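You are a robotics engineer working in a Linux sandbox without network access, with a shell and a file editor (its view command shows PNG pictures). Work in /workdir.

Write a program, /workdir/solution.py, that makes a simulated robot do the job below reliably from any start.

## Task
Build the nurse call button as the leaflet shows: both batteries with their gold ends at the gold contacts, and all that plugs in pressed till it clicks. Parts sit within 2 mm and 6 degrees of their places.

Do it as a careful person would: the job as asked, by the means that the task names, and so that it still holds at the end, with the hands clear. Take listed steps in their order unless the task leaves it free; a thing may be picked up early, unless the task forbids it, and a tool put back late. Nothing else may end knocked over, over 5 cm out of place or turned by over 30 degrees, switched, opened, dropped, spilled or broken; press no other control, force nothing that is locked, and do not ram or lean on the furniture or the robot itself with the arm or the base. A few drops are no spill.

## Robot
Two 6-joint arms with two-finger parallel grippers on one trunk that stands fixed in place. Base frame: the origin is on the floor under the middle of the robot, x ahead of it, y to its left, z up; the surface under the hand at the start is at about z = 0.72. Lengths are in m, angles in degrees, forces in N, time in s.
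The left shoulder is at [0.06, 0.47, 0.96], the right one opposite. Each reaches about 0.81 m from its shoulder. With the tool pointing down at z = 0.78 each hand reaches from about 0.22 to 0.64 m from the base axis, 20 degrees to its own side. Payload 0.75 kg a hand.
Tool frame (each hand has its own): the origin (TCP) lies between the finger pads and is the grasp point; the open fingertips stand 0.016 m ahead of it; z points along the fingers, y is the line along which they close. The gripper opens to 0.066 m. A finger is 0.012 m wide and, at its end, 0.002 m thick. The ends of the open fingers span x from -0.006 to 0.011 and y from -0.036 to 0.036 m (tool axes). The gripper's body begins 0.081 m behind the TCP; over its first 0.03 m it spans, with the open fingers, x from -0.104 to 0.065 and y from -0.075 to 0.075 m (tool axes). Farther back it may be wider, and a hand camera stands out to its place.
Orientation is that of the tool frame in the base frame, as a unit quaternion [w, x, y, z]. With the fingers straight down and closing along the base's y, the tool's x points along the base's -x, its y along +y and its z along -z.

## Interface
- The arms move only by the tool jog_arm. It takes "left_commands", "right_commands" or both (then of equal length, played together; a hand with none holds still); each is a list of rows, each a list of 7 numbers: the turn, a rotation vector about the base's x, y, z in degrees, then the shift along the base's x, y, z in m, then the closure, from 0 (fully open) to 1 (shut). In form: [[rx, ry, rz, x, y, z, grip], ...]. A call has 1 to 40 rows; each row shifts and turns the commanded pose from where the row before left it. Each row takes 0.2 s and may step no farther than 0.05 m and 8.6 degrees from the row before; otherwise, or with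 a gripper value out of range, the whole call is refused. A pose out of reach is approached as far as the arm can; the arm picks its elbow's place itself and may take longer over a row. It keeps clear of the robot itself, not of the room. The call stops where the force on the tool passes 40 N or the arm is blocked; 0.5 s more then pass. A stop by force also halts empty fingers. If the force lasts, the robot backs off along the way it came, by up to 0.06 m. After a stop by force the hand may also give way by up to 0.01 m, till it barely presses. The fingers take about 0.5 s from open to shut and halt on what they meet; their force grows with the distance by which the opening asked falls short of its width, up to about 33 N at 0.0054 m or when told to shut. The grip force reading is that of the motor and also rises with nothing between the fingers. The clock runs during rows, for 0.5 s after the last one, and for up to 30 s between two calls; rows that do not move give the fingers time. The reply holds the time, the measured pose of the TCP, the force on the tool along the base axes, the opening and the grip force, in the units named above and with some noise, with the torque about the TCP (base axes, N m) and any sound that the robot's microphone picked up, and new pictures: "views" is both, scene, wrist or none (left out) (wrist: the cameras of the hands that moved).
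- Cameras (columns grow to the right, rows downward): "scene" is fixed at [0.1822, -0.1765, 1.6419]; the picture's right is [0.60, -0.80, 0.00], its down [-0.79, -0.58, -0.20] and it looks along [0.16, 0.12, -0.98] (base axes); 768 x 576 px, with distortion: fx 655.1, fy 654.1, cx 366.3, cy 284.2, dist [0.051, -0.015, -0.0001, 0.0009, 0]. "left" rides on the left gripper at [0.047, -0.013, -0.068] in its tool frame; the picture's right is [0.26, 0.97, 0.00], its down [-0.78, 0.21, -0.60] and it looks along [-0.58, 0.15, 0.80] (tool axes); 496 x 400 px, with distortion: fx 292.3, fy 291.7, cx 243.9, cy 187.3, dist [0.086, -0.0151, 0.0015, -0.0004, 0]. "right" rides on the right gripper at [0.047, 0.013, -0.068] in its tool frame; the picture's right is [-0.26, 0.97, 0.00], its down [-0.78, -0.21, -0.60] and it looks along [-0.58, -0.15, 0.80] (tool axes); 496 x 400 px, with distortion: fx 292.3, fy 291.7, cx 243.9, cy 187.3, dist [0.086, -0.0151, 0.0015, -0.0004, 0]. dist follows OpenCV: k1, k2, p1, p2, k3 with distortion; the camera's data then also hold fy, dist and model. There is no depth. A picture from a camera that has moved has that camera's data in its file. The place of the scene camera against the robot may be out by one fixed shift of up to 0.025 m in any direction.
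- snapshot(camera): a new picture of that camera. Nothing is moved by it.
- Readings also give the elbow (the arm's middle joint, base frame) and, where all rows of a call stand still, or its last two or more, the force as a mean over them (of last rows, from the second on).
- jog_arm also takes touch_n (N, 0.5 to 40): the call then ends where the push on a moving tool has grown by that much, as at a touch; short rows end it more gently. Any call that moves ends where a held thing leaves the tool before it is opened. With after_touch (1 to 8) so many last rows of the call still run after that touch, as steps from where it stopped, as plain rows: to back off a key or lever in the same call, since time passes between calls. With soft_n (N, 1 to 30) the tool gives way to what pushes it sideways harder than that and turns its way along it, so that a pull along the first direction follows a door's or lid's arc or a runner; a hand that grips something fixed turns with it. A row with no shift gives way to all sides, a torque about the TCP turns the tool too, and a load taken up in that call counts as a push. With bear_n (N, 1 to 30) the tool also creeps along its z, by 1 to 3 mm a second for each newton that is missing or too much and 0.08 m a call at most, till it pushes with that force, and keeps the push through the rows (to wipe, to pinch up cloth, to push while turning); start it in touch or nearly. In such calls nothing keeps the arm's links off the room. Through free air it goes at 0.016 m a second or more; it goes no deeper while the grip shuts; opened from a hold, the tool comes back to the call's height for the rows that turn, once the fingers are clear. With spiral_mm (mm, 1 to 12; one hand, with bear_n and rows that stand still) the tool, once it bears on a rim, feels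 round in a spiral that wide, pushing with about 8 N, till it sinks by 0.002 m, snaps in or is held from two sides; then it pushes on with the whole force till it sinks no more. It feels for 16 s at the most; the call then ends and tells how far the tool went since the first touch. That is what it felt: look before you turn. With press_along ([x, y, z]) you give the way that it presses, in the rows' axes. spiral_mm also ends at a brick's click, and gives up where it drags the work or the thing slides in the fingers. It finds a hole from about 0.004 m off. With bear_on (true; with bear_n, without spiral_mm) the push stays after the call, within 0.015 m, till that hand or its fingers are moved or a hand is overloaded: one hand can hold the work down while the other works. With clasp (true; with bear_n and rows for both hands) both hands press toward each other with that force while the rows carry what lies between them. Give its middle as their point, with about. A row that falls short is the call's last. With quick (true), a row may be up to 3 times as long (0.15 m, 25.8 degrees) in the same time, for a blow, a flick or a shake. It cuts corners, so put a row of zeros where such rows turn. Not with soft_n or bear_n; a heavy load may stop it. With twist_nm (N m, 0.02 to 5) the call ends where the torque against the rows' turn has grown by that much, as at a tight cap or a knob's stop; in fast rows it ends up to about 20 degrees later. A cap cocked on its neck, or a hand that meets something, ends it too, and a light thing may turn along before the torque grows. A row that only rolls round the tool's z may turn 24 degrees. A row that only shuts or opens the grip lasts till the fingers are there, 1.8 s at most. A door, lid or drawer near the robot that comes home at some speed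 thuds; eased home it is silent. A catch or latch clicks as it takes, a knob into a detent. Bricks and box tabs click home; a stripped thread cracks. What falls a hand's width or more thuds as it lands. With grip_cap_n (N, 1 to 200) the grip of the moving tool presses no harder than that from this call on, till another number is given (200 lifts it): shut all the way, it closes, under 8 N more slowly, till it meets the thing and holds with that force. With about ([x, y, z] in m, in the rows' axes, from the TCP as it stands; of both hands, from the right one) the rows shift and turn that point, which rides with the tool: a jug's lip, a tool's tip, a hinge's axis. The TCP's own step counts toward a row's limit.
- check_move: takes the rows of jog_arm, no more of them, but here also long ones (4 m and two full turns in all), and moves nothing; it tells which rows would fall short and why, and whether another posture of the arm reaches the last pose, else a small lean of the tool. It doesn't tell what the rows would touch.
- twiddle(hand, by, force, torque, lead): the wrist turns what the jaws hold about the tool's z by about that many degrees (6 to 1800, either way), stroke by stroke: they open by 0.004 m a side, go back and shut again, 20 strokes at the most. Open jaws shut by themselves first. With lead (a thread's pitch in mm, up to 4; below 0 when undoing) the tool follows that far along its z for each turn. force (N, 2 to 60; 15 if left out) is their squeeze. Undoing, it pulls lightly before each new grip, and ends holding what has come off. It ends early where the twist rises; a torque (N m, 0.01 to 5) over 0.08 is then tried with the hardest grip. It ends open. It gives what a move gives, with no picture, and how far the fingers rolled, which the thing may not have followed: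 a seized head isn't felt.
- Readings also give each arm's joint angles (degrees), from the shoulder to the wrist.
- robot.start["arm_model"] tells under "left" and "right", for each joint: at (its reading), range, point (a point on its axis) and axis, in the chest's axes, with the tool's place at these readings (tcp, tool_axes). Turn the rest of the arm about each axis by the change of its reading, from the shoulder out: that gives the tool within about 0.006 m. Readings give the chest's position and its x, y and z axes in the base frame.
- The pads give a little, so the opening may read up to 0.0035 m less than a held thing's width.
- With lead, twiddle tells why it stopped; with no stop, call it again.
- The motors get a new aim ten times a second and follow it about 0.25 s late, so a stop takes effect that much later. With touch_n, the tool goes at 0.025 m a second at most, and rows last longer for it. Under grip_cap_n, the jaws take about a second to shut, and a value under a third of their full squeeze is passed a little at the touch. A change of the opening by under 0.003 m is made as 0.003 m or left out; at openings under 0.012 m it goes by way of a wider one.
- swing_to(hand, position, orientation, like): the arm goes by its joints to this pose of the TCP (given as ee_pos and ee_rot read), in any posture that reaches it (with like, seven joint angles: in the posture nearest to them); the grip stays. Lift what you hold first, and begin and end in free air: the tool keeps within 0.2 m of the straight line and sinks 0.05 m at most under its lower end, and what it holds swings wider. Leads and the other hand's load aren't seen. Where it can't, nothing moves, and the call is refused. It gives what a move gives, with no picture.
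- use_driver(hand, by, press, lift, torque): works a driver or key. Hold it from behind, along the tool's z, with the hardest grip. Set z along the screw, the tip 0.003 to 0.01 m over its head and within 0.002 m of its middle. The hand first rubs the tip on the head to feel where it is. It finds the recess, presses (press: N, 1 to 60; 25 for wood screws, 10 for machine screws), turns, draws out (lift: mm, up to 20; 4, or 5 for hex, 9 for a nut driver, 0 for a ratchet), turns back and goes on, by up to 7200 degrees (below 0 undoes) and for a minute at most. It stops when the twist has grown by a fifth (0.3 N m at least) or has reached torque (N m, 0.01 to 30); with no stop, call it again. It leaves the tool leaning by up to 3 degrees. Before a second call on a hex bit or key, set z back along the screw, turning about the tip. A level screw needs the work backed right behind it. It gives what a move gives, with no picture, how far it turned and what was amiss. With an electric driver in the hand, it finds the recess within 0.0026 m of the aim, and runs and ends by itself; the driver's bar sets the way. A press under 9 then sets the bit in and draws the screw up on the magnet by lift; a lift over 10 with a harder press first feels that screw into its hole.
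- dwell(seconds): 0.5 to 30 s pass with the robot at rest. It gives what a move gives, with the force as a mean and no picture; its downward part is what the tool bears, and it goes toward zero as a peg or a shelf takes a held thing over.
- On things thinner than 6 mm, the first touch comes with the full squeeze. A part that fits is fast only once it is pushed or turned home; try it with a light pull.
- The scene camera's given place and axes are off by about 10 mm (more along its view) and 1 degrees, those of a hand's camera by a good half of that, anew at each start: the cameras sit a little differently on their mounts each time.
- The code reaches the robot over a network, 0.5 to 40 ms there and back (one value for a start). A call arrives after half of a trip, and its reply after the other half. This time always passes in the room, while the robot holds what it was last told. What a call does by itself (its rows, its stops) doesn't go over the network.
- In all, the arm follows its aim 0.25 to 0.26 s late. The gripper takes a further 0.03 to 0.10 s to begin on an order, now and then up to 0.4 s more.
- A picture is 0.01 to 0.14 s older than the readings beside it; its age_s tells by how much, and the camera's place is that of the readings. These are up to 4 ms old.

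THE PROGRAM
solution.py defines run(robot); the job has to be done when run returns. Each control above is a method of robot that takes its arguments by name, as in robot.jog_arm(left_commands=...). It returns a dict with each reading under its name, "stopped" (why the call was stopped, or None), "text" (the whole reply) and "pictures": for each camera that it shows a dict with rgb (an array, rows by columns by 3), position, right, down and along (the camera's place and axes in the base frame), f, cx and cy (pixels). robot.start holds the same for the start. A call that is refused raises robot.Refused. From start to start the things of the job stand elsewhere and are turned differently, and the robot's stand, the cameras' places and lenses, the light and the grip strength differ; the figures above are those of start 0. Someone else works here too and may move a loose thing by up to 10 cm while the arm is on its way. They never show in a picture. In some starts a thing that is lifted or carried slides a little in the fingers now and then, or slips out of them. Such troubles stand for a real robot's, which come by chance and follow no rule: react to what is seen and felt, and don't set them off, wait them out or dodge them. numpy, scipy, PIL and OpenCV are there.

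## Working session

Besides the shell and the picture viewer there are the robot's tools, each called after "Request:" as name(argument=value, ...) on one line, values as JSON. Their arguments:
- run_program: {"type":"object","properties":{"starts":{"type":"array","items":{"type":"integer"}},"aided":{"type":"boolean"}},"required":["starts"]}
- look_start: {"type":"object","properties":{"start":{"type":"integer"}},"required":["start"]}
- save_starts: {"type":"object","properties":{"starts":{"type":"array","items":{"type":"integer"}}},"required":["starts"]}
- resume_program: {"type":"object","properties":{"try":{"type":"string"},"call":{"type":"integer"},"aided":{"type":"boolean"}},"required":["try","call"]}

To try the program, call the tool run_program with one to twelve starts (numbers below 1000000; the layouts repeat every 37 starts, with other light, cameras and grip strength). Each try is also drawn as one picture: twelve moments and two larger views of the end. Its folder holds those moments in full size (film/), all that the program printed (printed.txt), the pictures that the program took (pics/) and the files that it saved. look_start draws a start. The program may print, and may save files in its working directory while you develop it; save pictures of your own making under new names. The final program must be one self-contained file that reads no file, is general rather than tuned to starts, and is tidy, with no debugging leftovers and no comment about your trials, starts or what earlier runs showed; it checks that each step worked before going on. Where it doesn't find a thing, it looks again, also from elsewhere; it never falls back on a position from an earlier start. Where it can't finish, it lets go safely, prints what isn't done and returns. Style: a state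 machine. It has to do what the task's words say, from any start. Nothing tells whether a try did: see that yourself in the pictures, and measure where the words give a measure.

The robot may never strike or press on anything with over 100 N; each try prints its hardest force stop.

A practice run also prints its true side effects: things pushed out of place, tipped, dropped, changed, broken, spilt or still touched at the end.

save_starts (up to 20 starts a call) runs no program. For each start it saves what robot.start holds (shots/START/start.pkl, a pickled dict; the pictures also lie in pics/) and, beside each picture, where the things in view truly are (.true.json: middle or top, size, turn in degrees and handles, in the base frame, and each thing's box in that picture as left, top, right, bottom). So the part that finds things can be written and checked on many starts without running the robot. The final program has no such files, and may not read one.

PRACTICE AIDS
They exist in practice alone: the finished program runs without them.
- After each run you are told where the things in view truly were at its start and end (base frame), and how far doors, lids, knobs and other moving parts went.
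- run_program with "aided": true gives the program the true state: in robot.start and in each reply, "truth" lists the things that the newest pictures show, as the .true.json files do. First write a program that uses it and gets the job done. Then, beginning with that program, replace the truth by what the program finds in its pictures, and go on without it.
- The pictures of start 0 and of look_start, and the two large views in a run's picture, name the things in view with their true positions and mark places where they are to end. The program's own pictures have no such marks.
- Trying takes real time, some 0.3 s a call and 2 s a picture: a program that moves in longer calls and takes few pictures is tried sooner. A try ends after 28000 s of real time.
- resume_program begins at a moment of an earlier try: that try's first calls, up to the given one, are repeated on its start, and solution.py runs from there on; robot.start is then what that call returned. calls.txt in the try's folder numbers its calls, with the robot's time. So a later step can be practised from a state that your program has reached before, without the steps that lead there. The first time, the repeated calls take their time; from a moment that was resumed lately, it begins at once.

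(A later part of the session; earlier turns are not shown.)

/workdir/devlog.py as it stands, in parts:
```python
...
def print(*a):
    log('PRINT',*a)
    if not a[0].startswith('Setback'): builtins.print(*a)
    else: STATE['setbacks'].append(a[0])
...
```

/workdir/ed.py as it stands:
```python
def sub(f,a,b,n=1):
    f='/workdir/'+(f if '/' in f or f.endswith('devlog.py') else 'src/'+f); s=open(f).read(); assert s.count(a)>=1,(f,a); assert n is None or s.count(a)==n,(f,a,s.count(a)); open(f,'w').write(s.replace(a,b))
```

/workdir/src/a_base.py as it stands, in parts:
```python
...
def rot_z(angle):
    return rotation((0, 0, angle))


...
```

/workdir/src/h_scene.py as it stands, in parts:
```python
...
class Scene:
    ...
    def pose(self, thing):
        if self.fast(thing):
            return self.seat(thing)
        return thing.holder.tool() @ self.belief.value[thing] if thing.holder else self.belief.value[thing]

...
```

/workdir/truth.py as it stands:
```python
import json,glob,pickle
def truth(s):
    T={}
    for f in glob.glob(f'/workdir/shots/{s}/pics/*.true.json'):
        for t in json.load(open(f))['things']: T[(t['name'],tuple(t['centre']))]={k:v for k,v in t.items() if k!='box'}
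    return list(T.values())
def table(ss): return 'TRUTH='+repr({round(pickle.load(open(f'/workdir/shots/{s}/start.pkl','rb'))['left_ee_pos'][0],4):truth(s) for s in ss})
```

```bash
cd /workdir && python - <<'EOF'
from truth import truth
for s in range(37):
    T=truth(s); b=[t for t in T if 'back' in t['name']][0]; l=[t for t in T if 'leaflet' in t['name']][0]
    print(s,round(l['yaw']-b['yaw']),l['tilt'],round(l['centre'][2],3),round(b['centre'][2],3),end=' | ')
print(l)
EOF
grep -n "fit(view, MAT" -B3 -A3 src/i_find.py; head -30 runs/013_start25/log.txt
```

```text
0 0 0 0.853 0.739 | 24-        if score.max() > best:
25-            best, middle = score.max(), frame @ pose(grid.reshape(-1, 3)[score.argmax()])
26-    frame = middle @ pose(-MAT[0].frame[:3, 3] * (1, 1, 0))
27:    result = fit(view, MAT, [], frame, np.linalg.inv(spread(15, (1, 1, 3))), (14, 8, 5, 3))
28-    return result.frame if result.support > 0.4 else None
29-
30-
   0 - get_ready None left #0 cpu 1   
   0    fingers left True
   2    fingers right True
   5 - find_board None left #2 cpu 1   
   5 - survey None left #3 cpu 2   
   9    fingers left True
   9    v2 work board ok 95/97 s3.6 [ -7.2  -7.2 -18.4] [ 2.7 -2.4 -5.1]
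   9    v2 back ok 23/23 s4.3 [-4.2 -0.6 -2. ] [0.4 0.3 0. ]
   9     id0 cover [2] merit -0.15 odd 0.00 sure 0 U[ -20.5 -108.9   15.2] tilt 1 yaw 42 | err [-21.2  10.6   2.2] tilt 0 yaw 0 0.3s
   9     id1 circuit board [2] merit 1.89 odd 0.30 sure 0 U[-184.7   34.3    8.9] tilt 2 yaw 0 | err [-0.2 -0.4 -3.1] tilt 0 yaw 0 0.3s
   9     id2 battery [2] merit 0.08 odd 0.00 sure 1 U[-386.8  -74.3   -2.1] tilt 1 yaw 32 | err [-525.3  -12.1   -9.1] tilt 0 yaw -49 0.2s
   9     id3 battery [2] merit 1.02 odd 0.00 sure 1 U[-45.1 -73.1   8.3] tilt 1 yaw -50 | err [-183.7  -10.8    1.3] tilt 0 yaw -49 0.2s
   9     id4 battery [2] merit 0.08 odd 0.00 sure 1 U[-386.8  -74.3   -2.1] tilt 1 yaw 32 | err [-525.3  -12.1   -9.1] tilt 0 yaw -49 0.2s
   9     id5 switch [2] merit -0.06 odd 0.10 sure 1 U[-126.7  -88.4    8.4] tilt 91 yaw 125 | err [-72.2 -29.7   1.4] tilt 0 yaw 126 0.3s
   9     id6 switch [2] merit 0.37 odd 0.00 sure 1 U[ -59.2 -125.6    9.3] tilt 1 yaw 126 | err [ -4.8 -66.9   2.3] tilt 0 yaw 126 0.2s
   9     id7 lens [2] merit -0.22 odd 0.10 sure 1 U[-369.4  -66.6   -0.3] tilt 90 yaw 120 | err [-643.8  103.1   -8.3] tilt 0 yaw -101 0.2s
   9     id8 buzzer [2] merit 0.13 odd 0.10 sure 1 U[ -58.5 -121.6   10.2] tilt 91 yaw -111 | err [ 68.1 -31.8   4.2] tilt 0 yaw 171 0.2s
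   9     id9 buzzer [2] merit -0.69 odd 0.10 sure 1 U[ -51.6 -136.5   10.5] tilt 91 yaw -129 | err [ 75.  -46.7   4.5] tilt 0 yaw 171 0.2s
   9     id10 buzzer [2] merit -0.90 odd 0.10 sure 1 U[ -22.4 -145.4   10.9] tilt 91 yaw -164 | err [104.2 -55.6   4.9] tilt 0 yaw 171 0.2s
   9     id11 lamp [2] merit 0.48 odd 0.10 sure 1 U[ -65.7 -130.5    9. ] tilt 90 yaw 76 | err [104.7 -13.8   2. ] tilt 0 yaw -176 0.2s
   9     id12 lamp [2] merit 0.30 odd 0.10 sure 1 U[ -43.  -148.7    9.5] tilt 90 yaw 91 | err [127.5 -32.1   2.5] tilt 0 yaw -176 0.2s
   9     id13 lamp [2] merit 0.34 odd 0.10 sure 1 U[ -28.1 -148.7    9.6] tilt 90 yaw 92 | err [142.3 -32.    2.6] tilt 0 yaw -176 0.2s
   9     id14 radio [2] merit 0.78 odd 0.00 sure 1 U[ -72.4 -143.1    8.7] tilt 1 yaw -180 | err [12.5 52.1 11.7] tilt 90 yaw -44 0.2s
   9     id15 radio [2] merit 0.29 odd 0.00 sure 1 U[ -47.1 -143.5    8.8] tilt 1 yaw -180 | err [37.8 51.6 11.8] tilt 90 yaw -44 0.2s
   9     id16 radio [2] merit 0.50 odd 0.00 sure 1 U[ -26.3 -143.2    8.9] tilt 1 yaw 171 | err [58.6 51.9 11.9] tilt 90 yaw -44 0.2s
  15    fingers left True
  15    v3 work board ok 54/54 s1.9 [ 2.   0.6 -1.4] [-0.4 -0.3  0.1]
  15    v3 back ok 247/249 s2.2 [ 1.4 -0.2 -0.7] [-0.5  0.4  0.3]
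  15     id17 battery [3] merit -0.76 odd 0.00 sure 1 U[-56.3 -59.4   8. ] tilt 1 yaw -145 | err [-194.8    2.8    1. ] tilt 0 yaw -49 0.2s
  15     id18 cover [3] merit 1.36 odd 0.00 sure 1 U[   4.3 -119.1   15.5] tilt 1 yaw -180 | err [3.6 0.4 2.5] tilt 0 yaw 0 0.3sTraceback (most recent call last):
  File "<stdin>", line 3, in <module>
IndexError: list index out of range
```

```bash
cd /workdir && python - <<'EOF'
from truth import truth
from ed import sub
for s in range(37):
    T=truth(s); b=[t for t in T if 'back' in t['name']][0]; l=[t for t in T if 'leaflet' in t['name']]
    if l: l=l[0]; print(s,round(l['yaw']-b['yaw']),l['tilt'],round(l['centre'][2],3),end=' | ')
print(l)
sub('i_find.py','''    return result.frame if result.support > 0.4 else None
''','''    level = pose((*result.frame[:2, 3], height), rot_z(np.arctan2(result.frame[1, 0], result.frame[0, 0])))
    return level if result.support > 0.4 else None
''')
EOF
```

```text
0 0 0 0.853 | 2 0 0 0.853 | 3 0 0 0.853 | 4 0 0 0.853 | 5 0 0 0.853 | 6 0 0 0.853 | 7 0 0 0.853 | 8 0 0 0.853 | 9 0 0 0.853 | 10 0 0 0.853 | 11 0 0 0.853 | 12 0 0 0.853 | 13 0 0 0.853 | 14 0 0 0.853 | 15 0 0 0.853 | 16 0 0 0.853 | 17 0 0 0.853 | 18 0 0 0.853 | 19 0 0 0.853 | 20 0 0 0.853 | 21 0 0 0.853 | 22 0 0 0.853 | 23 0 0 0.853 | 24 0 0 0.853 | 25 0 0 0.853 | 26 1 0 0.853 | 28 0 0 0.853 | 29 0 0 0.853 | 30 -1 0 0.853 | 31 0 0 0.853 | 33 0 0 0.853 | 35 0 0 0.853 | 36 0 0 0.853 | {'name': 'call button leaflet', 'centre': [0.645, 0.015, 0.853], 'size': [0.42, 0.193, 0.265], 'yaw': -90.0, 'tilt': 0, 'foot_top_z': [0.72, 0.985]}
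```

```bash
cd /workdir && cat > build.sh <<'EOF'
#!/bin/bash
cd /workdir; cat src/[a-y]_*.py devlog.py "$@" > solution.py; python -m py_compile solution.py && echo built
EOF
chmod +x build.sh && ./build.sh
```

```text
built
```

Request:
run_program(starts=[0,4,10], aided=true)

```text
start 0: the program ran to its end; ended at 868 s after 554 calls; force stops 1, the hardest at 40 N; side effects: none; picture: runs/014_start0/film.png
truly, at the start (base frame, m): circuit board middle [0.495, 0.05, 0.741], turned -90.0 degrees; signal lamp middle [0.297, -0.022, 0.736], turned 144.0 degrees; round buzzer middle [0.462, -0.024, 0.735], turned 19.0 degrees; push switch middle [0.41, 0.055, 0.736], turned -90.0 degrees; radio module middle [0.365, 0.124, 0.735], turned -36.0 degrees; battery cell middle [0.279, -0.309, 0.736], turned 8.0 degrees; battery cell middle [0.383, -0.281, 0.736], turned -14.0 degrees; call unit cover middle [0.34, -0.135, 0.742], turned -90.0 degrees; round call key middle [0.28, -0.372, 0.737], turned -53.0 degrees; lamp lens middle [0.387, -0.243, 0.737], turned 172.0 degrees; purple work board middle [0.41, -0.135, 0.728], turned -90.0 degrees; call unit back middle [0.46, -0.135, 0.739], turned -90.0 degrees; call button leaflet middle [0.645, -0.135, 0.853], turned -90.0 degrees
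truly, at the end (base frame, m): circuit board middle [0.459, -0.107, 0.743], turned -90.0 degrees; signal lamp middle [0.459, -0.072, 0.748], turned 116.0 degrees; round buzzer middle [0.459, -0.096, 0.748], turned -3.0 degrees; push switch middle [0.459, -0.124, 0.748], turned 179.0 degrees; radio module middle [0.454, -0.147, 0.747], turned 94.0 degrees; call unit cover middle [0.46, -0.136, 0.748], turned -90.0 degrees; round call key middle [0.46, -0.124, 0.764], turned -21.0 degrees; lamp lens middle [0.46, -0.072, 0.764], turned -144.0 degrees; purple work board middle [0.41, -0.135, 0.728], turned -90.0 degrees; call unit back middle [0.46, -0.136, 0.739], turned -90.0 degrees
The call button is built.
calls 554 pics 117 real 1043 cpu 115 setbacks 1

start 4: the program ran to its end; ended at 653 s after 432 calls; force stops 0; side effects: none; picture: runs/014_start4/film.png
truly, at the start (base frame, m): circuit board middle [0.495, 0.2, 0.741], turned -90.0 degrees; signal lamp middle [0.373, 0.269, 0.736], turned 82.0 degrees; round buzzer middle [0.364, 0.168, 0.735], turned -177.0 degrees; push switch middle [0.424, 0.124, 0.736], turned -95.0 degrees; radio module middle [0.277, 0.226, 0.735], turned -119.0 degrees; battery cell middle [0.358, -0.173, 0.736], turned -7.0 degrees; battery cell middle [0.515, -0.238, 0.736], turned -42.0 degrees; call unit cover middle [0.32, 0.029, 0.742], turned 94.0 degrees; round call key middle [0.285, -0.147, 0.737], turned -105.0 degrees; lamp lens middle [0.34, -0.109, 0.737], turned 4.0 degrees; purple work board middle [0.41, 0.015, 0.728], turned -90.0 degrees; call unit back middle [0.46, 0.015, 0.739], turned -90.0 degrees; call button leaflet middle [0.645, 0.015, 0.853], turned -90.0 degrees
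truly, at the end (base frame, m): circuit board middle [0.459, 0.044, 0.743], turned -90.0 degrees; push switch middle [0.459, 0.027, 0.748], turned 90.0 degrees; radio module middle [0.454, 0.004, 0.748], turned -91.0 degrees; call unit cover middle [0.459, 0.015, 0.748], turned -90.0 degrees; round call key middle [0.459, 0.027, 0.764], turned -51.0 degrees; lamp lens middle [0.459, 0.079, 0.764], turned 127.0 degrees
The call button is built.
calls 432 pics 95 real 772 cpu 50 setbacks 2

start 10: the program ran to its end; ended at 670 s after 418 calls; force stops 1, the hardest at 40 N; side effects: none; picture: runs/014_start10/film.png
truly, at the start (base frame, m): circuit board middle [0.495, 0.1, 0.741], turned -90.0 degrees; signal lamp middle [0.306, 0.164, 0.736], turned -109.0 degrees; round buzzer middle [0.404, -0.13, 0.735], turned -53.0 degrees; push switch middle [0.378, 0.08, 0.736], turned -15.0 degrees; radio module middle [0.29, 0.11, 0.735], turned -166.0 degrees; battery cell middle [0.412, -0.301, 0.736], turned -83.0 degrees; battery cell middle [0.276, -0.361, 0.736], turned 167.0 degrees; call unit cover middle [0.306, -0.109, 0.742], turned 104.0 degrees; round call key middle [0.466, -0.232, 0.737], turned -44.0 degrees; lamp lens middle [0.514, -0.308, 0.737], turned 49.0 degrees; purple work board middle [0.41, -0.085, 0.728], turned -90.0 degrees; call unit back middle [0.46, -0.085, 0.739], turned -90.0 degrees; call button leaflet middle [0.652, -0.112, 0.853], turned -90.0 degrees
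truly, at the end (base frame, m): circuit board middle [0.459, -0.057, 0.743], turned -90.0 degrees; signal lamp middle [0.459, -0.022, 0.748], turned 105.0 degrees; round buzzer middle [0.459, -0.046, 0.748], turned 65.0 degrees; push switch middle [0.459, -0.074, 0.748], turned -92.0 degrees; radio module middle [0.454, -0.097, 0.747], turned 86.0 degrees; battery cell middle [0.471, -0.139, 0.745], turned -90.0 degrees; battery cell middle [0.446, -0.139, 0.746], turned -90.0 degrees; call unit cover middle [0.459, -0.086, 0.748], turned -90.0 degrees; round call key middle [0.459, -0.074, 0.764], turned -29.0 degrees; lamp lens middle [0.459, -0.022, 0.764], turned 149.0 degrees
The call button is built.
calls 418 pics 92 real 840 cpu 53 setbacks 0
```

View /workdir/runs/014_start0/film.png

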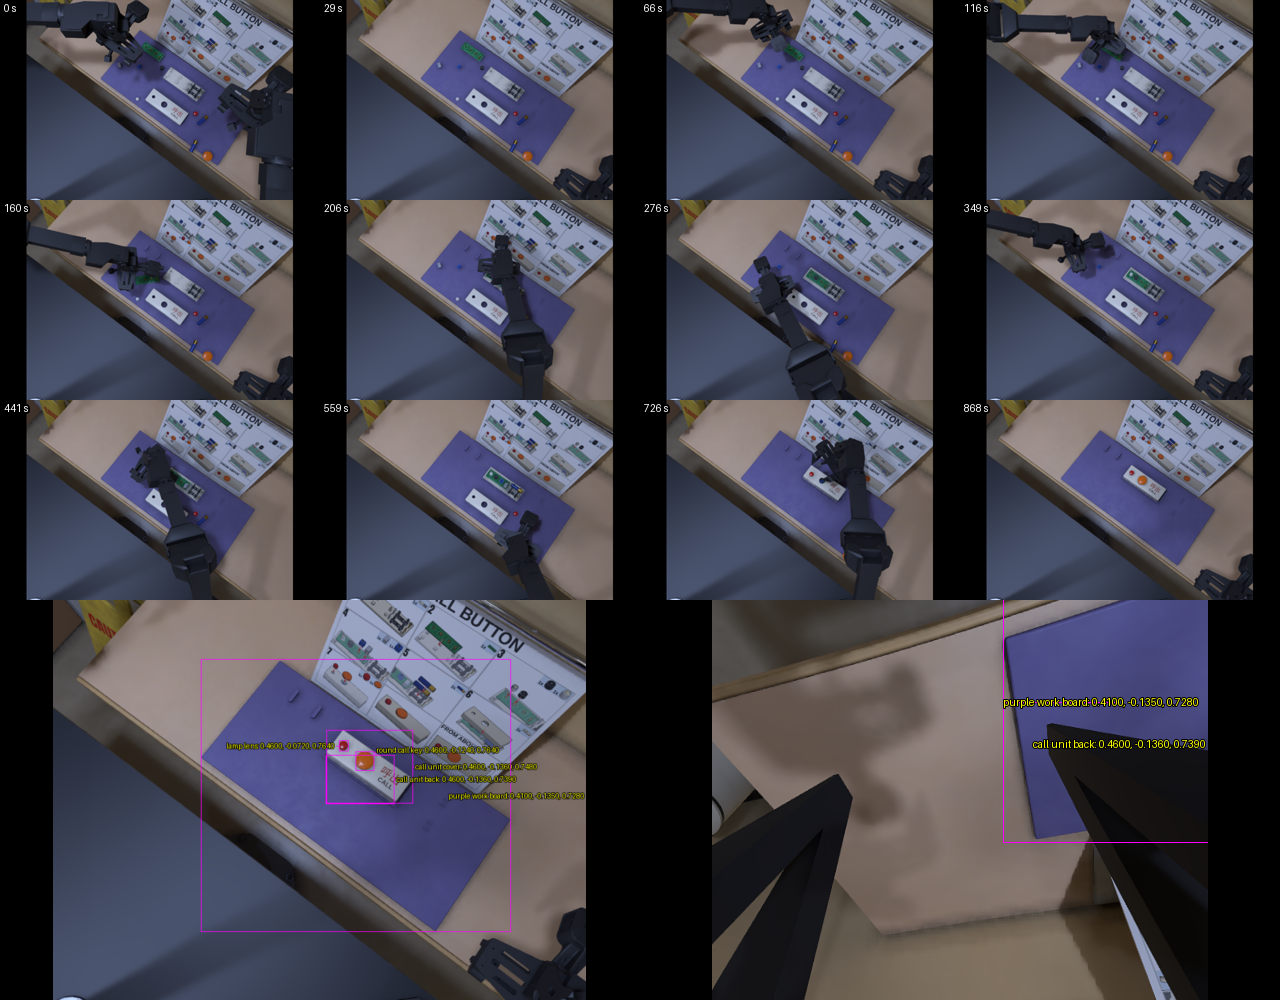

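```bash
cd /workdir && grep -v "^ *[0-9]* *id[0-9]" runs/014_start0/log.txt | grep -v " v[0-9]* .* ok " | cut -c1-170 | head -230
```

```text
   0 - get_ready None left #0 cpu 1   
   0    fingers left True
   0    fingers right True
   0 - find_board None left #0 cpu 1   
   0 - survey None left #1 cpu 2   
  11    fingers left True
  16    fingers left True
  32    fingers right True
  38    fingers right True
  44 == next_part None right #19 cpu 17   
  44 - examine circuit board right #19 cpu 17   
  78 - decide circuit board right #27 cpu 22 U[-185.8   35.4   11.7] tilt 0 yaw -0 | err [-0.8  0.4 -0.3] tilt 0 yaw 0 [160.8  -2.3   0.5] 
  78 - plan circuit board right #27 cpu 22   
  78    carry 1 cost 9.0 ('right', 'w12', 'z in part', array([-0.3,  0.1, -0.9]), 'lean at pick 18') 1.2s
  78    carry 96 cost 5.0 ('left', 'w7', 'z in part', array([ 0. ,  0.2, -1. ]), 'lean at pick 9') 11.9s
  78 - pick circuit board left #27 cpu 45   
 119    settle [-1.1  1.6 -4.4] -> [0.  0.4 0.4] [ 0.  -0.1 -0.2] 2
 121    settle [ 0.8 -0.2  0.6] -> [0.4 0.4 0.5] [-0.1  0.1  0.3] 1
 125 - deliver circuit board left #38 cpu 46 U[-184.4   36.7   44.4] tilt 0 yaw 0 | err [-1.4 -1.3  0.4] tilt 0 yaw 3  [ 0.3 -0.  -0.1] [ 0.  -0.1 -0. ]
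 125 - set_down circuit board left #39 cpu 58   [ 2.1  0.1 -0. ] [ 0.4 -0.6 -2.8]
 145    settle [ 3.6 -1.7 -7.8] -> [0.8 1.1 0.3] [ 0.2 -0.2  0. ] 3
 146      push 2 [0.  0.1 0.7] [-0.1  0.1 -0.1] F [-3.1  4.5  6. ] gap 5.4
 148      push None [-0.2 -0.2  0.9] [0.2 0.2 0. ] F [-1.   3.9  1.3] gap 5.4
 152 - examine circuit board left #49 cpu 59   
 172 - decide circuit board right #56 cpu 62 U[-132.4  -72.     4.2] tilt 0 yaw 45 | err [-0.4 -0.   0.2] tilt 0 yaw 45 [126.1  -9.8  45. ] 
 172 - plan circuit board right #56 cpu 62   
 172    carry 1 cost 2.2 ('right', 'w7', 'z in part', array([ 0.,  0., -1.]), 'lean at pick 0') 1.0s
 172 - pick circuit board right #56 cpu 63   
 182    settle [-0.1 -0.7 -6.4] -> [ 0.3  0.3 -0.1] [ 0.2 -0.2 -0.1] 2
 188    settle [0.6 1.  1.4] -> [-0.5  1.4  1.6] [ 0.5 -0.1  0. ] 5
 197 - deliver circuit board right #70 cpu 64 U[-131.   -71.5   32.5] tilt 1 yaw 45 | err [ 0.  -0.5  0.5] tilt 0 yaw 45  [-0.7 -0.  -1.1] [ 0.  -0.3 -0. ]
 197 - insert circuit board right #71 cpu 64   [-1.  -0.2 -1. ] [-0.1 -0.7  0.3]
 207    settle [-1.  -0.7 -3.9] -> [ 0.3  0.1 -0.7] [ 0.1 -0.3 -0.1] 6
 208      push 3 [-0.2 -0.9  0.2] [-0.1  0.1 -0.2] F [-4.1 -2.5  3.8] gap 6.1
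 209      push 6 [-0.  -0.7  0.2] [-0.1  0.1 -0.2] F [-5.3 -4.4  6.1] gap 6.1
 212      push None [ 0.7  0.1 -0.5] [ 0.4 -0.1 -0.1] F [7.  8.2 1.9] gap 6.1
 215 - check circuit board right #88 cpu 64   
 216 - decide circuit board right #90 cpu 64 U[-29.1   0.3  13.9] tilt 1 yaw 0 | err [-0.1  0.3 -0.1] tilt 0 yaw 0 [ 0.3 -0.1  0.9] 
 216 == next_part circuit board right #90 cpu 64   
 216 - examine buzzer right #90 cpu 64   
 221 - decide buzzer right #92 cpu 65 U[-111.6    2.3    6.2] tilt 0 yaw 90 | err [0.4 0.3 0.2] tilt 0 yaw 109 [ 71.7 -12.    0.9] 
 221 - plan buzzer right #92 cpu 65   
 221    carry 24 cost 0.6 ('right', 'w16', 'z in part', array([ 0.2,  0. , -1. ]), 'lean at pick 9') 0.1s
 221 - pick buzzer right #92 cpu 65   
 235    settle [ 0.1 -1.6 -5.6] -> [0.8 0.6 0.6] [ 0.2 -0.2 -0.1] 6
 240    settle [2.1 1.3 1.7] -> [ 0.5 -0.4  0.6] [-0.  -0.2  0.1] 4
 244 - deliver buzzer right #109 cpu 66 U[-111.     1.3   34.9] tilt 1 yaw 135 | err [-0.   0.3 -1.1] tilt 0 yaw 108  [ 1.5  0.  -0.3] [-0.   0.4 -0. ]
 244 - insert buzzer right #110 cpu 66   [ 1.2 -0.4  0.4] [-0.2  1.6  0.4]
 254    settle [ 1.3  0.1 -4.9] -> [ 0.2 -0.6  0. ] [ 0.1 -0.  -0.3] 6
 256      push 4 [0.3 0.1 1. ] [ 0.  -0.2 -0.2] F [0.8 0.  4. ] gap 15.0
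 257      push 8 [-0.6 -0.2 -0.2] [ 0.3  0.2 -0. ] F [-0.1 -0.9  7.7] gap 15.0
 258      push 12 [-0.1 -0.3 -0.9] [ 0.2  0.3 -0.2] F [-4.7 -5.1  9.7] gap 15.0
 260      push 16 [-0.3 -0.5 -2.8] [-0.1  0.4 -0.4] F [-2.7 -3.4 12.7] gap 15.0
 261    #125 None snap []
 261      push 19 [ 0.2 -0.2 -5.9] [ 0.5  0.7 -0.8] F [ 2.7  1.7 15.4] gap 15.0
 262      push 22 [ 0.2 -0.3 -5.8] [ 0.6  0.9 -0.8] F [4.4 3.1 1.1] gap 15.0
 266 - check buzzer right #128 cpu 66   
 267 - decide buzzer right #130 cpu 67 U[-39.8   0.3  16.6] tilt 3 yaw -0 | err [ 0.2  0.3 -1.4] tilt 1 yaw 77 [ 0.1 -1.4  1.7] 
 267 == next_part buzzer right #130 cpu 67   
 267 - examine lamp right #130 cpu 67   
 269    v32 circuit board BAD 7/19 s0.5 [-0.1  0.  -0.1] [-0. -0.  0.]
 269 - decide lamp right #132 cpu 69 U[-113.6 -162.7    6.5] tilt 1 yaw 90 | err [ 0.4 -0.7 -0.5] tilt 0 yaw -126 [170.4 -12.4   2.3] 
 269 - plan lamp right #132 cpu 69   
 269    carry 24 cost 0.0 ('right', 'w13', 'z in part', array([ 0.,  0., -1.]), 'lean at pick 1') 0.1s
 269 - pick lamp right #132 cpu 69   
 282    settle [ 0.6 -0.8 -2.3] -> [ 1.2 -0.8  0.4] [-0.3 -0.1 -0.4] 5
 285    settle [1.1 1.5 1.3] -> [-0.2 -0.3 -0.1] [-0.  -0.  -0.2] 2
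 289 - deliver lamp right #146 cpu 69 U[-113.6 -161.8   36.5] tilt 1 yaw 149 | err [ 0.4 -0.8 -0.5] tilt 0 yaw -127  [2.2 0.  0.5] [-0.   0.4  0. ]
 289 - insert lamp right #147 cpu 70   [ 0.9 -0.3  1.7] [0.4 0.8 0.3]
 302    settle [ 1.8  3.  -0.8] -> [-1.4 -0.8  0.6] [-0.3  0.4  0. ] 8
 303      push 4 [0.9 0.4 1.7] [ 0.1 -0.3 -0. ] F [-8.  -7.5  3.1] gap 11.7
 304      push 8 [ 0.2 -0.1  0.6] [-0.  -0.   0.2] F [-6.  -4.7  6.7] gap 11.7
 305      push 12 [ 0.3 -0.2 -1. ] [0.1 0.  0.1] F [3.8 5.3 9.2] gap 11.7
 307      push 16 [ 0.2 -0.4 -3.4] [ 0.3 -0.2 -0.2] F [9.  9.6 8.4] gap 11.7
 308    #164 None snap []
 308      push 19 [ 0.2 -0.3 -5.5] [ 0.3 -0.2 -0.2] F [-2.3 -0.7 13.4] gap 11.7
 309      push 22 [ 0.4 -0.  -5.3] [ 0.4 -0.2 -0.2] F [5.6 5.8 3.2] gap 11.7
 313 - check lamp right #167 cpu 70   
 314 - decide lamp right #169 cpu 70 U[-63.4  -0.9  20.2] tilt 4 yaw 0 | err [ 0.6 -0.9  1.2] tilt 1 yaw -141 [0.9 1.1 3.1] 
 314 == next_part lamp right #169 cpu 70   
 314 - examine radio right #169 cpu 70   
 337 - decide radio left #176 cpu 73 U[-259.6  -93.4    7.4] tilt 89 yaw 30 | err [0.4 0.6 1.4] tilt 0 yaw 54 [285.6 -11.  100.8] 
 337 - plan radio left #176 cpu 73   
 337    carry 2 cost inf None 0.1s
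 337    carry 3024 cost 11.9 ('left', 'w20', 'z in part', array([ 1.,  0., -0.]), 'lean at pick 1') 0.8s
 337 - pick radio left #176 cpu 80   
 351    settle [-0.5 -0.6 -0.5] -> [-0.5 -0.6 -0.5] [-0.6 -0.5  0.7] 0
 353    settle [ 1.3 -2.   3. ] -> [-0.4  0.1  0.8] [-0.  -0.1 -0. ] 1
 358 - deliver radio left #184 cpu 80 U[-256.   -96.3   37.6] tilt 89 yaw 26 | err [ 1.  -1.3  0.6] tilt 0 yaw 55  [ 3.3 -0.   1.6] [0.  0.6 0. ]
 358 - set_down radio left #185 cpu 86   [2.6 0.  0.6] [-0.   2.3  0. ]
 370    settle [ 2.4 -3.6 -3.3] -> [ 1.4 -1.   2.4] [-0.4 -0.3  0.1] 3
 371      push 2 [ 0.4 -0.8  1.2] [-0.3  0.   0. ] F [-0.3 -1.9  4.7] gap 19.2
 373      push None [ 0.2 -0.8  2.9] [ 0.4  0.5 -0. ] F [-4.1 10.4  2.8] gap 19.2
 377 - examine radio left #195 cpu 86   
 397 - decide radio right #202 cpu 89 U[-125.8 -118.4    5.9] tilt 1 yaw 180 | err [ 0.2 -0.4 -0.1] tilt 0 yaw 0 [178.6 -12.3   1.2] 
 397 - plan radio right #202 cpu 89   
 397    carry 2 cost 1.7 ('right', 'w20', 'z in part', array([ 0.2,  0. , -1. ]), 'lean at pick 8') 0.7s
 397 - pick radio right #202 cpu 90   
 403    settle [ 1.5 -0.2 -4.5] -> [ 0.8  0.6 -0. ] [ 0.3 -0.2 -0.2] 1
 406    settle [1.4 2.4 1.4] -> [0.3 0.1 0.4] [-0.1  0.   0. ] 2
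 410 - deliver radio right #212 cpu 90 U[-127.3 -116.1   38.5] tilt 0 yaw 179 | err [-0.3 -0.1  0.5] tilt 0 yaw -1  [1.1 0.  0.2] [-0.   0.2  0. ]
 410 - insert radio right #213 cpu 90   [ 1.5 -0.  -0.1] [0.2 1.5 0.5]
 426    settle [-0.7  1.2 -4.6] -> [-0.4 -0.6  1.5] [-0.3  0.3  0.3] 8
 427      push 4 [0.3 0.7 2.2] [ 0.3 -0.3 -0.3] F [-3.3 -1.4  4.1] gap 19.2
 428      push 8 [0.3 0.7 2. ] [ 0.4  0.2 -0.2] F [0.7 2.5 6. ] gap 19.2
 430      push 12 [0.3 0.8 0.1] [ 0.3  0.3 -0.2] F [-3.  -1.8  9.3] gap 19.2
 431      push 16 [ 0.3  0.9 -1.6] [ 0.4  0.5 -0.4] F [2.  0.6 8.2] gap 19.2
 432    #230 None snap []
 432      push 19 [ 0.3  0.9 -3.5] [ 0.4  0.5 -0.5] F [-1.1 -1.2 16.1] gap 19.2
 433      push 22 [ 0.3  1.  -3.3] [ 0.5  0.5 -0.7] F [7.5 6.2 1.2] gap 19.2
 437 - check radio right #233 cpu 91   
 438 - decide radio right #235 cpu 91 U[10.8 -5.5 18. ] tilt 3 yaw -2 | err [-0.2  0.5 -0. ] tilt 0 yaw -180 [ 1.  -0.   2.9] 
 438 == next_part radio right #235 cpu 91   
 438 - examine switch right #235 cpu 91   
 441 - decide switch right #237 cpu 92 U[-191.1  -50.     7.1] tilt 0 yaw 180 | err [-0.1 -0.   0.1] tilt 0 yaw 0 [186.2 -12.1   1.3] 
 441 - plan switch right #237 cpu 92   
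 441    carry 4 cost 2.3 ('right', 'w14', 'z in part', array([-0.3,  0. , -1. ]), 'lean at pick 18') 0.2s
 441 - pick switch right #237 cpu 92   
 449    settle [ 0.8  2.  -3.5] -> [0.7 1.  0.6] [ 0.4 -0.1 -0.1] 3
 455    settle [ 0.4  0.7 -2.1] -> [-0.5 -0.6  1.4] [-0.3  0.1  0.4] 5
 458 - deliver switch right #252 cpu 92 U[-188.7  -49.8   36.9] tilt 1 yaw 0 | err [-0.7  0.2 -1.1] tilt 1 yaw 0  [ 0.2  0.  -1.4] [ 0.  -0.3  0. ]
 458 - insert switch right #253 cpu 93   [-0.1 -0.1 -2.2] [0.2 0.6 0.3]
 477    settle [-0.8  2.  -1.6] -> [-0.4 -0.2  1. ] [0.  0.  0.1] 6
 478      push 4 [0.5 0.2 1.4] [-0.  -0.2 -0. ] F [-2.7 -1.5  6.5] gap 13.3
 479      push 8 [1.1 0.3 0.7] [ 0.3  0.4 -0.6] F [-7.8 -7.6  9.2] gap 13.3
 481      push 12 [ 1.   0.7 -0.6] [ 0.5  0.5 -0.8] F [-4.1 -4.4 10.2] gap 13.3
 482    #268 None snap []
 482      push 16 [ 1.2  0.6 -4. ] [ 0.4  0.5 -1. ] F [ 0.6  0.6 12.6] gap 13.3
 483      push 19 [ 1.1  0.7 -3.8] [ 0.6  0.5 -0.9] F [3.9 4.8 3.1] gap 13.3
 487 - check switch right #271 cpu 93   
 488 - decide switch right #273 cpu 94 U[-11.8   0.   18.8] tilt 3 yaw -1 | err [ 0.2  0.  -0.2] tilt 1 yaw -91 [ 0.1 -0.   3.1] 
 488 == next_part switch right #273 cpu 94   
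 488 - examine battery right #273 cpu 94   
 491 - decide battery right #275 cpu 95 U[145.6 -77.7   6. ] tilt 0 yaw 76 | err [ 0.6 -0.7 -1. ] tilt 9 yaw 76 [129.3  -9.7   0.2] 
 491 - plan battery right #275 cpu 95   
 491    carry 36 cost 0.2 ('right', 'w14', 'z in part', array([ 0.,  0., -1.]), 'lean at pick 0') 0.1s
 491 - pick battery right #275 cpu 95   
 504    v64 back BAD 8/8 s0.9 [0.2 0.3 0.2] [-0. -0. -0.]
 506    settle [ 0.   2.1 -2.5] -> [1.  0.  0.9] [ 0.2 -0.2 -0.4] 2
 509    settle [-0.7 -0.7 -1. ] -> [-0.6  0.3 -0.5] [-0.1  0.1  0.2] 2
 513 - deliver battery right #287 cpu 96 U[147.1 -77.7  36.8] tilt 0 yaw 75 | err [ 0.1  0.3 -1.2] tilt 4 yaw 75  [-0.5  0.  -0.2] [ 0. -0.  0.]
 513 - insert battery right #288 cpu 96   [-0.6 -0.3 -0.9] [0.  0.3 0. ]
 524    settle [ 1.3 -1.5 -5.8] -> [ 0.4 -0.   0.7] [ 0.   0.1 -0. ] 5
 525      push 4 [0.2 0.2 1. ] [-0.  -0.1 -0.1] F [-7.4 -4.9  4.3] gap 12.6
 526      push 8 [ 0.9  0.7 -0.3] [ 0.1 -0.2 -0.1] F [-6.4 -5.   7.7] gap 12.6
 528    #300 None snap []
 528      push 12 [ 0.8  0.6 -4.1] [ 0.1  0.4 -0.1] F [-6.9 -4.2  8.5] gap 12.6
 529      push 16 [ 0.7  0.6 -4.1] [ 0.1  0.4 -0.1] F [1.6 2.4 1.4] gap 12.6
 533 - check battery right #303 cpu 96   
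 534 - decide battery right #305 cpu 97 U[52.6 12.5 15.7] tilt 0 yaw -0 | err [-0.4 -0.5 -1.3] tilt 5 yaw 0 [ 0.4 -0.3  0. ] 
 534 == next_part battery right #305 cpu 97   
 534 - examine battery right #305 cpu 97   
 550 - decide battery right #311 cpu 99 U[ 172.7 -182.7    7.5] tilt 2 yaw 97 | err [-1.3 -1.7  0.5] tilt 9 yaw 98 [208.1  -8.3   1.6] 
 550 - plan battery right #311 cpu 99   
 550    carry 36 cost 0.3 ('right', 'w14', 'z in part', array([ 0.,  0., -1.]), 'lean at pick 10') 0.1s
 550 - pick battery right #311 cpu 99   
 563    settle [-1.7 -0.2 -2.2] -> [-0.7 -0.1  0.7] [0.1 0.1 0.2] 3
 569    settle [ 1.   1.2 -0.6] -> [ 0.9  1.2 -0.5] [ 0.1 -0.3 -0.1] 5
 574 - deliver battery right #326 cpu 99 U[ 177.1 -181.8   38. ] tilt 10 yaw 98 | err [ 0.1 -0.8 -1. ] tilt 9 yaw 98  [ 2.8 -0.  -0.6] [ 0.   0.4 -0. ]
 574 - insert battery right #327 cpu 99   [ 1.4 -0.4 -0.9] [0.1 0.7 0.3]
 586    settle [-2.1 -2.4 -4. ] -> [-0.5  0.1 -0.2] [-0.   0.   0.2] 7
 588      push 4 [ 1.1 -0.7  0.8] [ 0.2 -0.3 -0.1] F [ 0.4 -0.3  4.4] gap 12.6
 589      push 8 [ 0.1 -1.  -0.8] [-0.2  0.2 -0.1] F [-7.4 -4.1  8. ] gap 12.6
 591    #341 None snap []
 591      push 12 [-0.1 -0.8 -4.2] [0.1 0.4 0.1] F [-4.7 -2.6  7.2] gap 12.6
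 592      push 16 [-0.2 -0.8 -4.1] [0.1 0.4 0.1] F [3.4 2.8 0.4] gap 12.6
 596 - check battery right #344 cpu 100   
 597 - decide battery right #346 cpu 100 U[ 52.5 -12.5  15.9] tilt 1 yaw -0 | err [-0.5  0.5 -1.1] tilt 1 yaw 0 [ 0.5 -0.1  0. ] 
 597 == next_part battery right #346 cpu 100   
 597 - examine cover right #346 cpu 100   
 600 - decide cover right #348 cpu 102 U[   0.1 -120.6   13.1] tilt 0 yaw -0 | err [0.1 0.4 0.1] tilt 0 yaw 0 [120.6  -5.4   0.3] 
 600 - plan cover right #348 cpu 102   
 600    carry 1 cost 0.0 ('right', 'w58', 'z in part', array([ 0.,  0., -1.]), 'lean at pick 0') 0.3s
 600 - pick cover right #348 cpu 102   
 613    settle [ 1.2 -0.8 -1.8] -> [-1.   0.3 -0.5] [-0.3  0.2 -0.3] 4
 618    settle [-0.9 -0.6  2. ] -> [-0.2 -0.5  0.8] [-0.1  0.1  0.1] 3
 622 - deliver cover right #362 cpu 103 U[   0.7 -121.5   42.6] tilt 0 yaw -0 | err [-0.3  0.5 -0.4] tilt 0 yaw 0  [ 0.2  0.  -1. ] [ 0.  -0.1 -0. ]
 622 - insert cover right #363 cpu 103   [ 0.1 -0.1 -1.1] [ 0.1 -0.3 -0.1]
 633    settle [ 0.4 -2.  -4.2] -> [ 0.  -0.2 -0.2] [-0.   0.1  0.2] 7
 635      push 4 [-0.2  1.4  0. ] [ 0.3 -0.3  0.1] F [2.1 0.9 1.7] gap 57.1
 636      push 8 [-1.8 -0.7 -3.4] [-0.2  0.3 -0.1] F [-0.1 -0.4  3.1] gap 57.1
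 637      push 12 [-1.6 -0.7 -3.9] [ 0.   0.1 -0.1] F [ 3.7  4.5 13.2] gap 57.1
 639      push 16 [-1.5 -0.8 -4.2] [ 0.1  0.  -0.1] F [-2.6 -0.4 17.3] gap 57.1
 640    #379 None snap []
 640      push 19 [-1.3 -0.2 -5. ] [ 0.3 -0.1 -0.1] F [ 1.2  2.1 19.1] gap 57.0
 641      push 22 [-1.3 -0.2 -4.8] [ 0.3 -0.1 -0.1] F [1.8 2.7 4.5] gap 57.0
 645 - check cover right #382 cpu 103   
 646 - decide cover right #384 cpu 104 U[ 0.1 -0.2 17.4] tilt 0 yaw -0 | err [ 0.1 -0.2 -1.6] tilt 0 yaw 0 [ 0.2 -1.1  0.2] 
 646 == next_part cover right #384 cpu 104   
 646 - examine lens right #384 cpu 104   
 650 - decide lens right #386 cpu 104 U[107.7 -72.6   7.2] tilt 1 yaw 90 | err [ 0.7  0.4 -0.8] tilt 0 yaw -98 [186.7 -27.9   0.9] 
 650 - plan lens right #386 cpu 104   
 650    carry 24 cost 0.0 ('right', 'w18', 'z in part', array([ 0.,  0., -1.]), 'lean at pick 1') 0.0s
 650 - pick lens right #386 cpu 104   
 656    settle [-0.4 -2.  -1.2] -> [0.5 0.8 1.1] [ 0.1 -0.3  0.1] 2
 659    settle [-0.7  0.3 -0. ] -> [-0.5  0.3  0.1] [-0.1  0.2  0. ] 1
 663 - deliver lens right #396 cpu 105 U[107.7 -71.4  37.3] tilt 1 yaw 120 | err [-0.3  1.6 -2.7] tilt 1 yaw -96  [-0.5  0.  -0.4] [-0.   0.1 -0. ]
 663 - insert lens right #397 cpu 105   [-0.3 -0.8  0.1] [-0.1 -0.4 -0.1]
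 678    settle [-0.5 -2.2 -8. ] -> [-0.4 -1.2 -0.6] [-0.1  0.1 -0.1] 8
 679      push 4 [-0.2  0.4  0.2] [ 0.1 -0.1 -0. ] F [3.8 5.  7.8] gap 16.5
 680      push 8 [-0.2  0.5  0. ] [ 0.3 -0.2 -0. ] F [ 7.4  8.  11.6] gap 16.5
 681      push 12 [-0.4  0.3  0. ] [ 0.5 -0.1 -0.1] F [ 7.5  8.7 14.6] gap 16.5
 683      push 16 [-1.  -0.   0.1] [ 0.3  0.1 -0.1] F [ 2.2  1.4 14.9] gap 16.5
 684      push 19 [-2.4 -1.4 -0.6] [ 0.3  0.1 -0.2] F [-1.  -1.7 16.7] gap 16.5
 685      push 22 [-2.4 -1.4 -0.7] [ 0.3  0.1 -0.2] F [ 6.2  6.6 19.8] gap 16.5
 687      push 25 [-2.7 -1.4 -1.1] [ 0.2  0.1 -0. ] F [11.3 13.2 22.4] gap 16.5
 688      push 27 [-5.3 -4.1 -3.8] [-0.4  0.7  0.1] F [-0.9  0.9 24.1] gap 16.5
 690      push None [-5.5 -4.4 -4.3] [-0.   0.5  0.1] F [5.7 6.9 1.8] gap 16.5
 690    v91 lens BAD 46/57 s6.7 [1.8 1.5 4.1] [ 0.6 -0.6 -0.1]
 695 - check lens right #422 cpu 106   
 696 - decide lens right #424 cpu 106 U[-63.2  -2.2  31.3] tilt 3 yaw 0 | err [-2.2  3.8 -9.7] tilt 0 yaw -80 [ 2.5 -4.2  2.8] 
 696 - press lens right #424 cpu 106   
 705    settle [-0.3  2.6 -8. ] -> [-3.1  0.1 -1.6] [-0.6  0.6  0.2] 8
 706      push 5 [ 1.7 -0.7  6.6] [ 0.4 -0.3 -0.1] F [-1.6 -2.9  9.5] gap 7.0
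 708      push 10 [ 0.4 -0.9  6.7] [ 0.2  0.3 -0. ] F [-6.4 -3.6 12.7] gap 7.3
 709      push 15 [ 0.6 -1.1  6.5] [ 0.4  0.  -0. ] F [ 4.   5.7 16.5] gap 7.3
 710      push 20 [ 0.5 -1.3  6.4] [ 0.1  0.2 -0.1] F [-4.7 -4.2 22. ] gap 7.5
 712      push 24 [ 0.6 -1.3  6.2] [-0.   0.2 -0.2] F [-2.5 -1.2 25.4] gap 7.5
 713      push 28 [ 0.8 -1.2  6.1] [ 0.   0.1 -0.2] F [ 7.1  8.7 31.8] gap 7.3
 714      push 31 [ 0.9 -1.2  6.1] [ 0.2  0.  -0.2] F [ 0.4  1.8 34.9] gap 7.5
 716    #442 stopped in row 4 (right hand): the force on the tool passed its limit at 40 N (the readings are from after the stop); the commanded pose is now the measured 
 717      push 34 [ 2.1 -0.9  6.5] [ 0.4 -0.1 -0.2] F [1.3 0.9 3.8] gap 7.1
 719 - check lens right #444 cpu 106   
 720 - examine lens right #446 cpu 106   
 726 - decide lens right #450 cpu 107 U[-61.3  -6.8  39.1] tilt 0 yaw 90 | err [-0.3 -0.8 -1.9] tilt 0 yaw -81 [7.4 3.7 0.3] 
 726 - plan lens right #450 cpu 107   
 726    carry 24 cost 0.0 ('right', 'w18', 'z in part', array([ 0.,  0., -1.]), 'lean at pick 0') 0.0s
 726 - pick lens right #450 cpu 107   
 733    settle [2.2 1.3 1.4] -> [-0.4  0.9  0.8] [-0.  -0.1 -0. ] 1
 739    settle [ 5.5 -1.5  5.5] -> [2.9 1.1 2.7] [ 0.2 -0.6 -0.1] 5
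```

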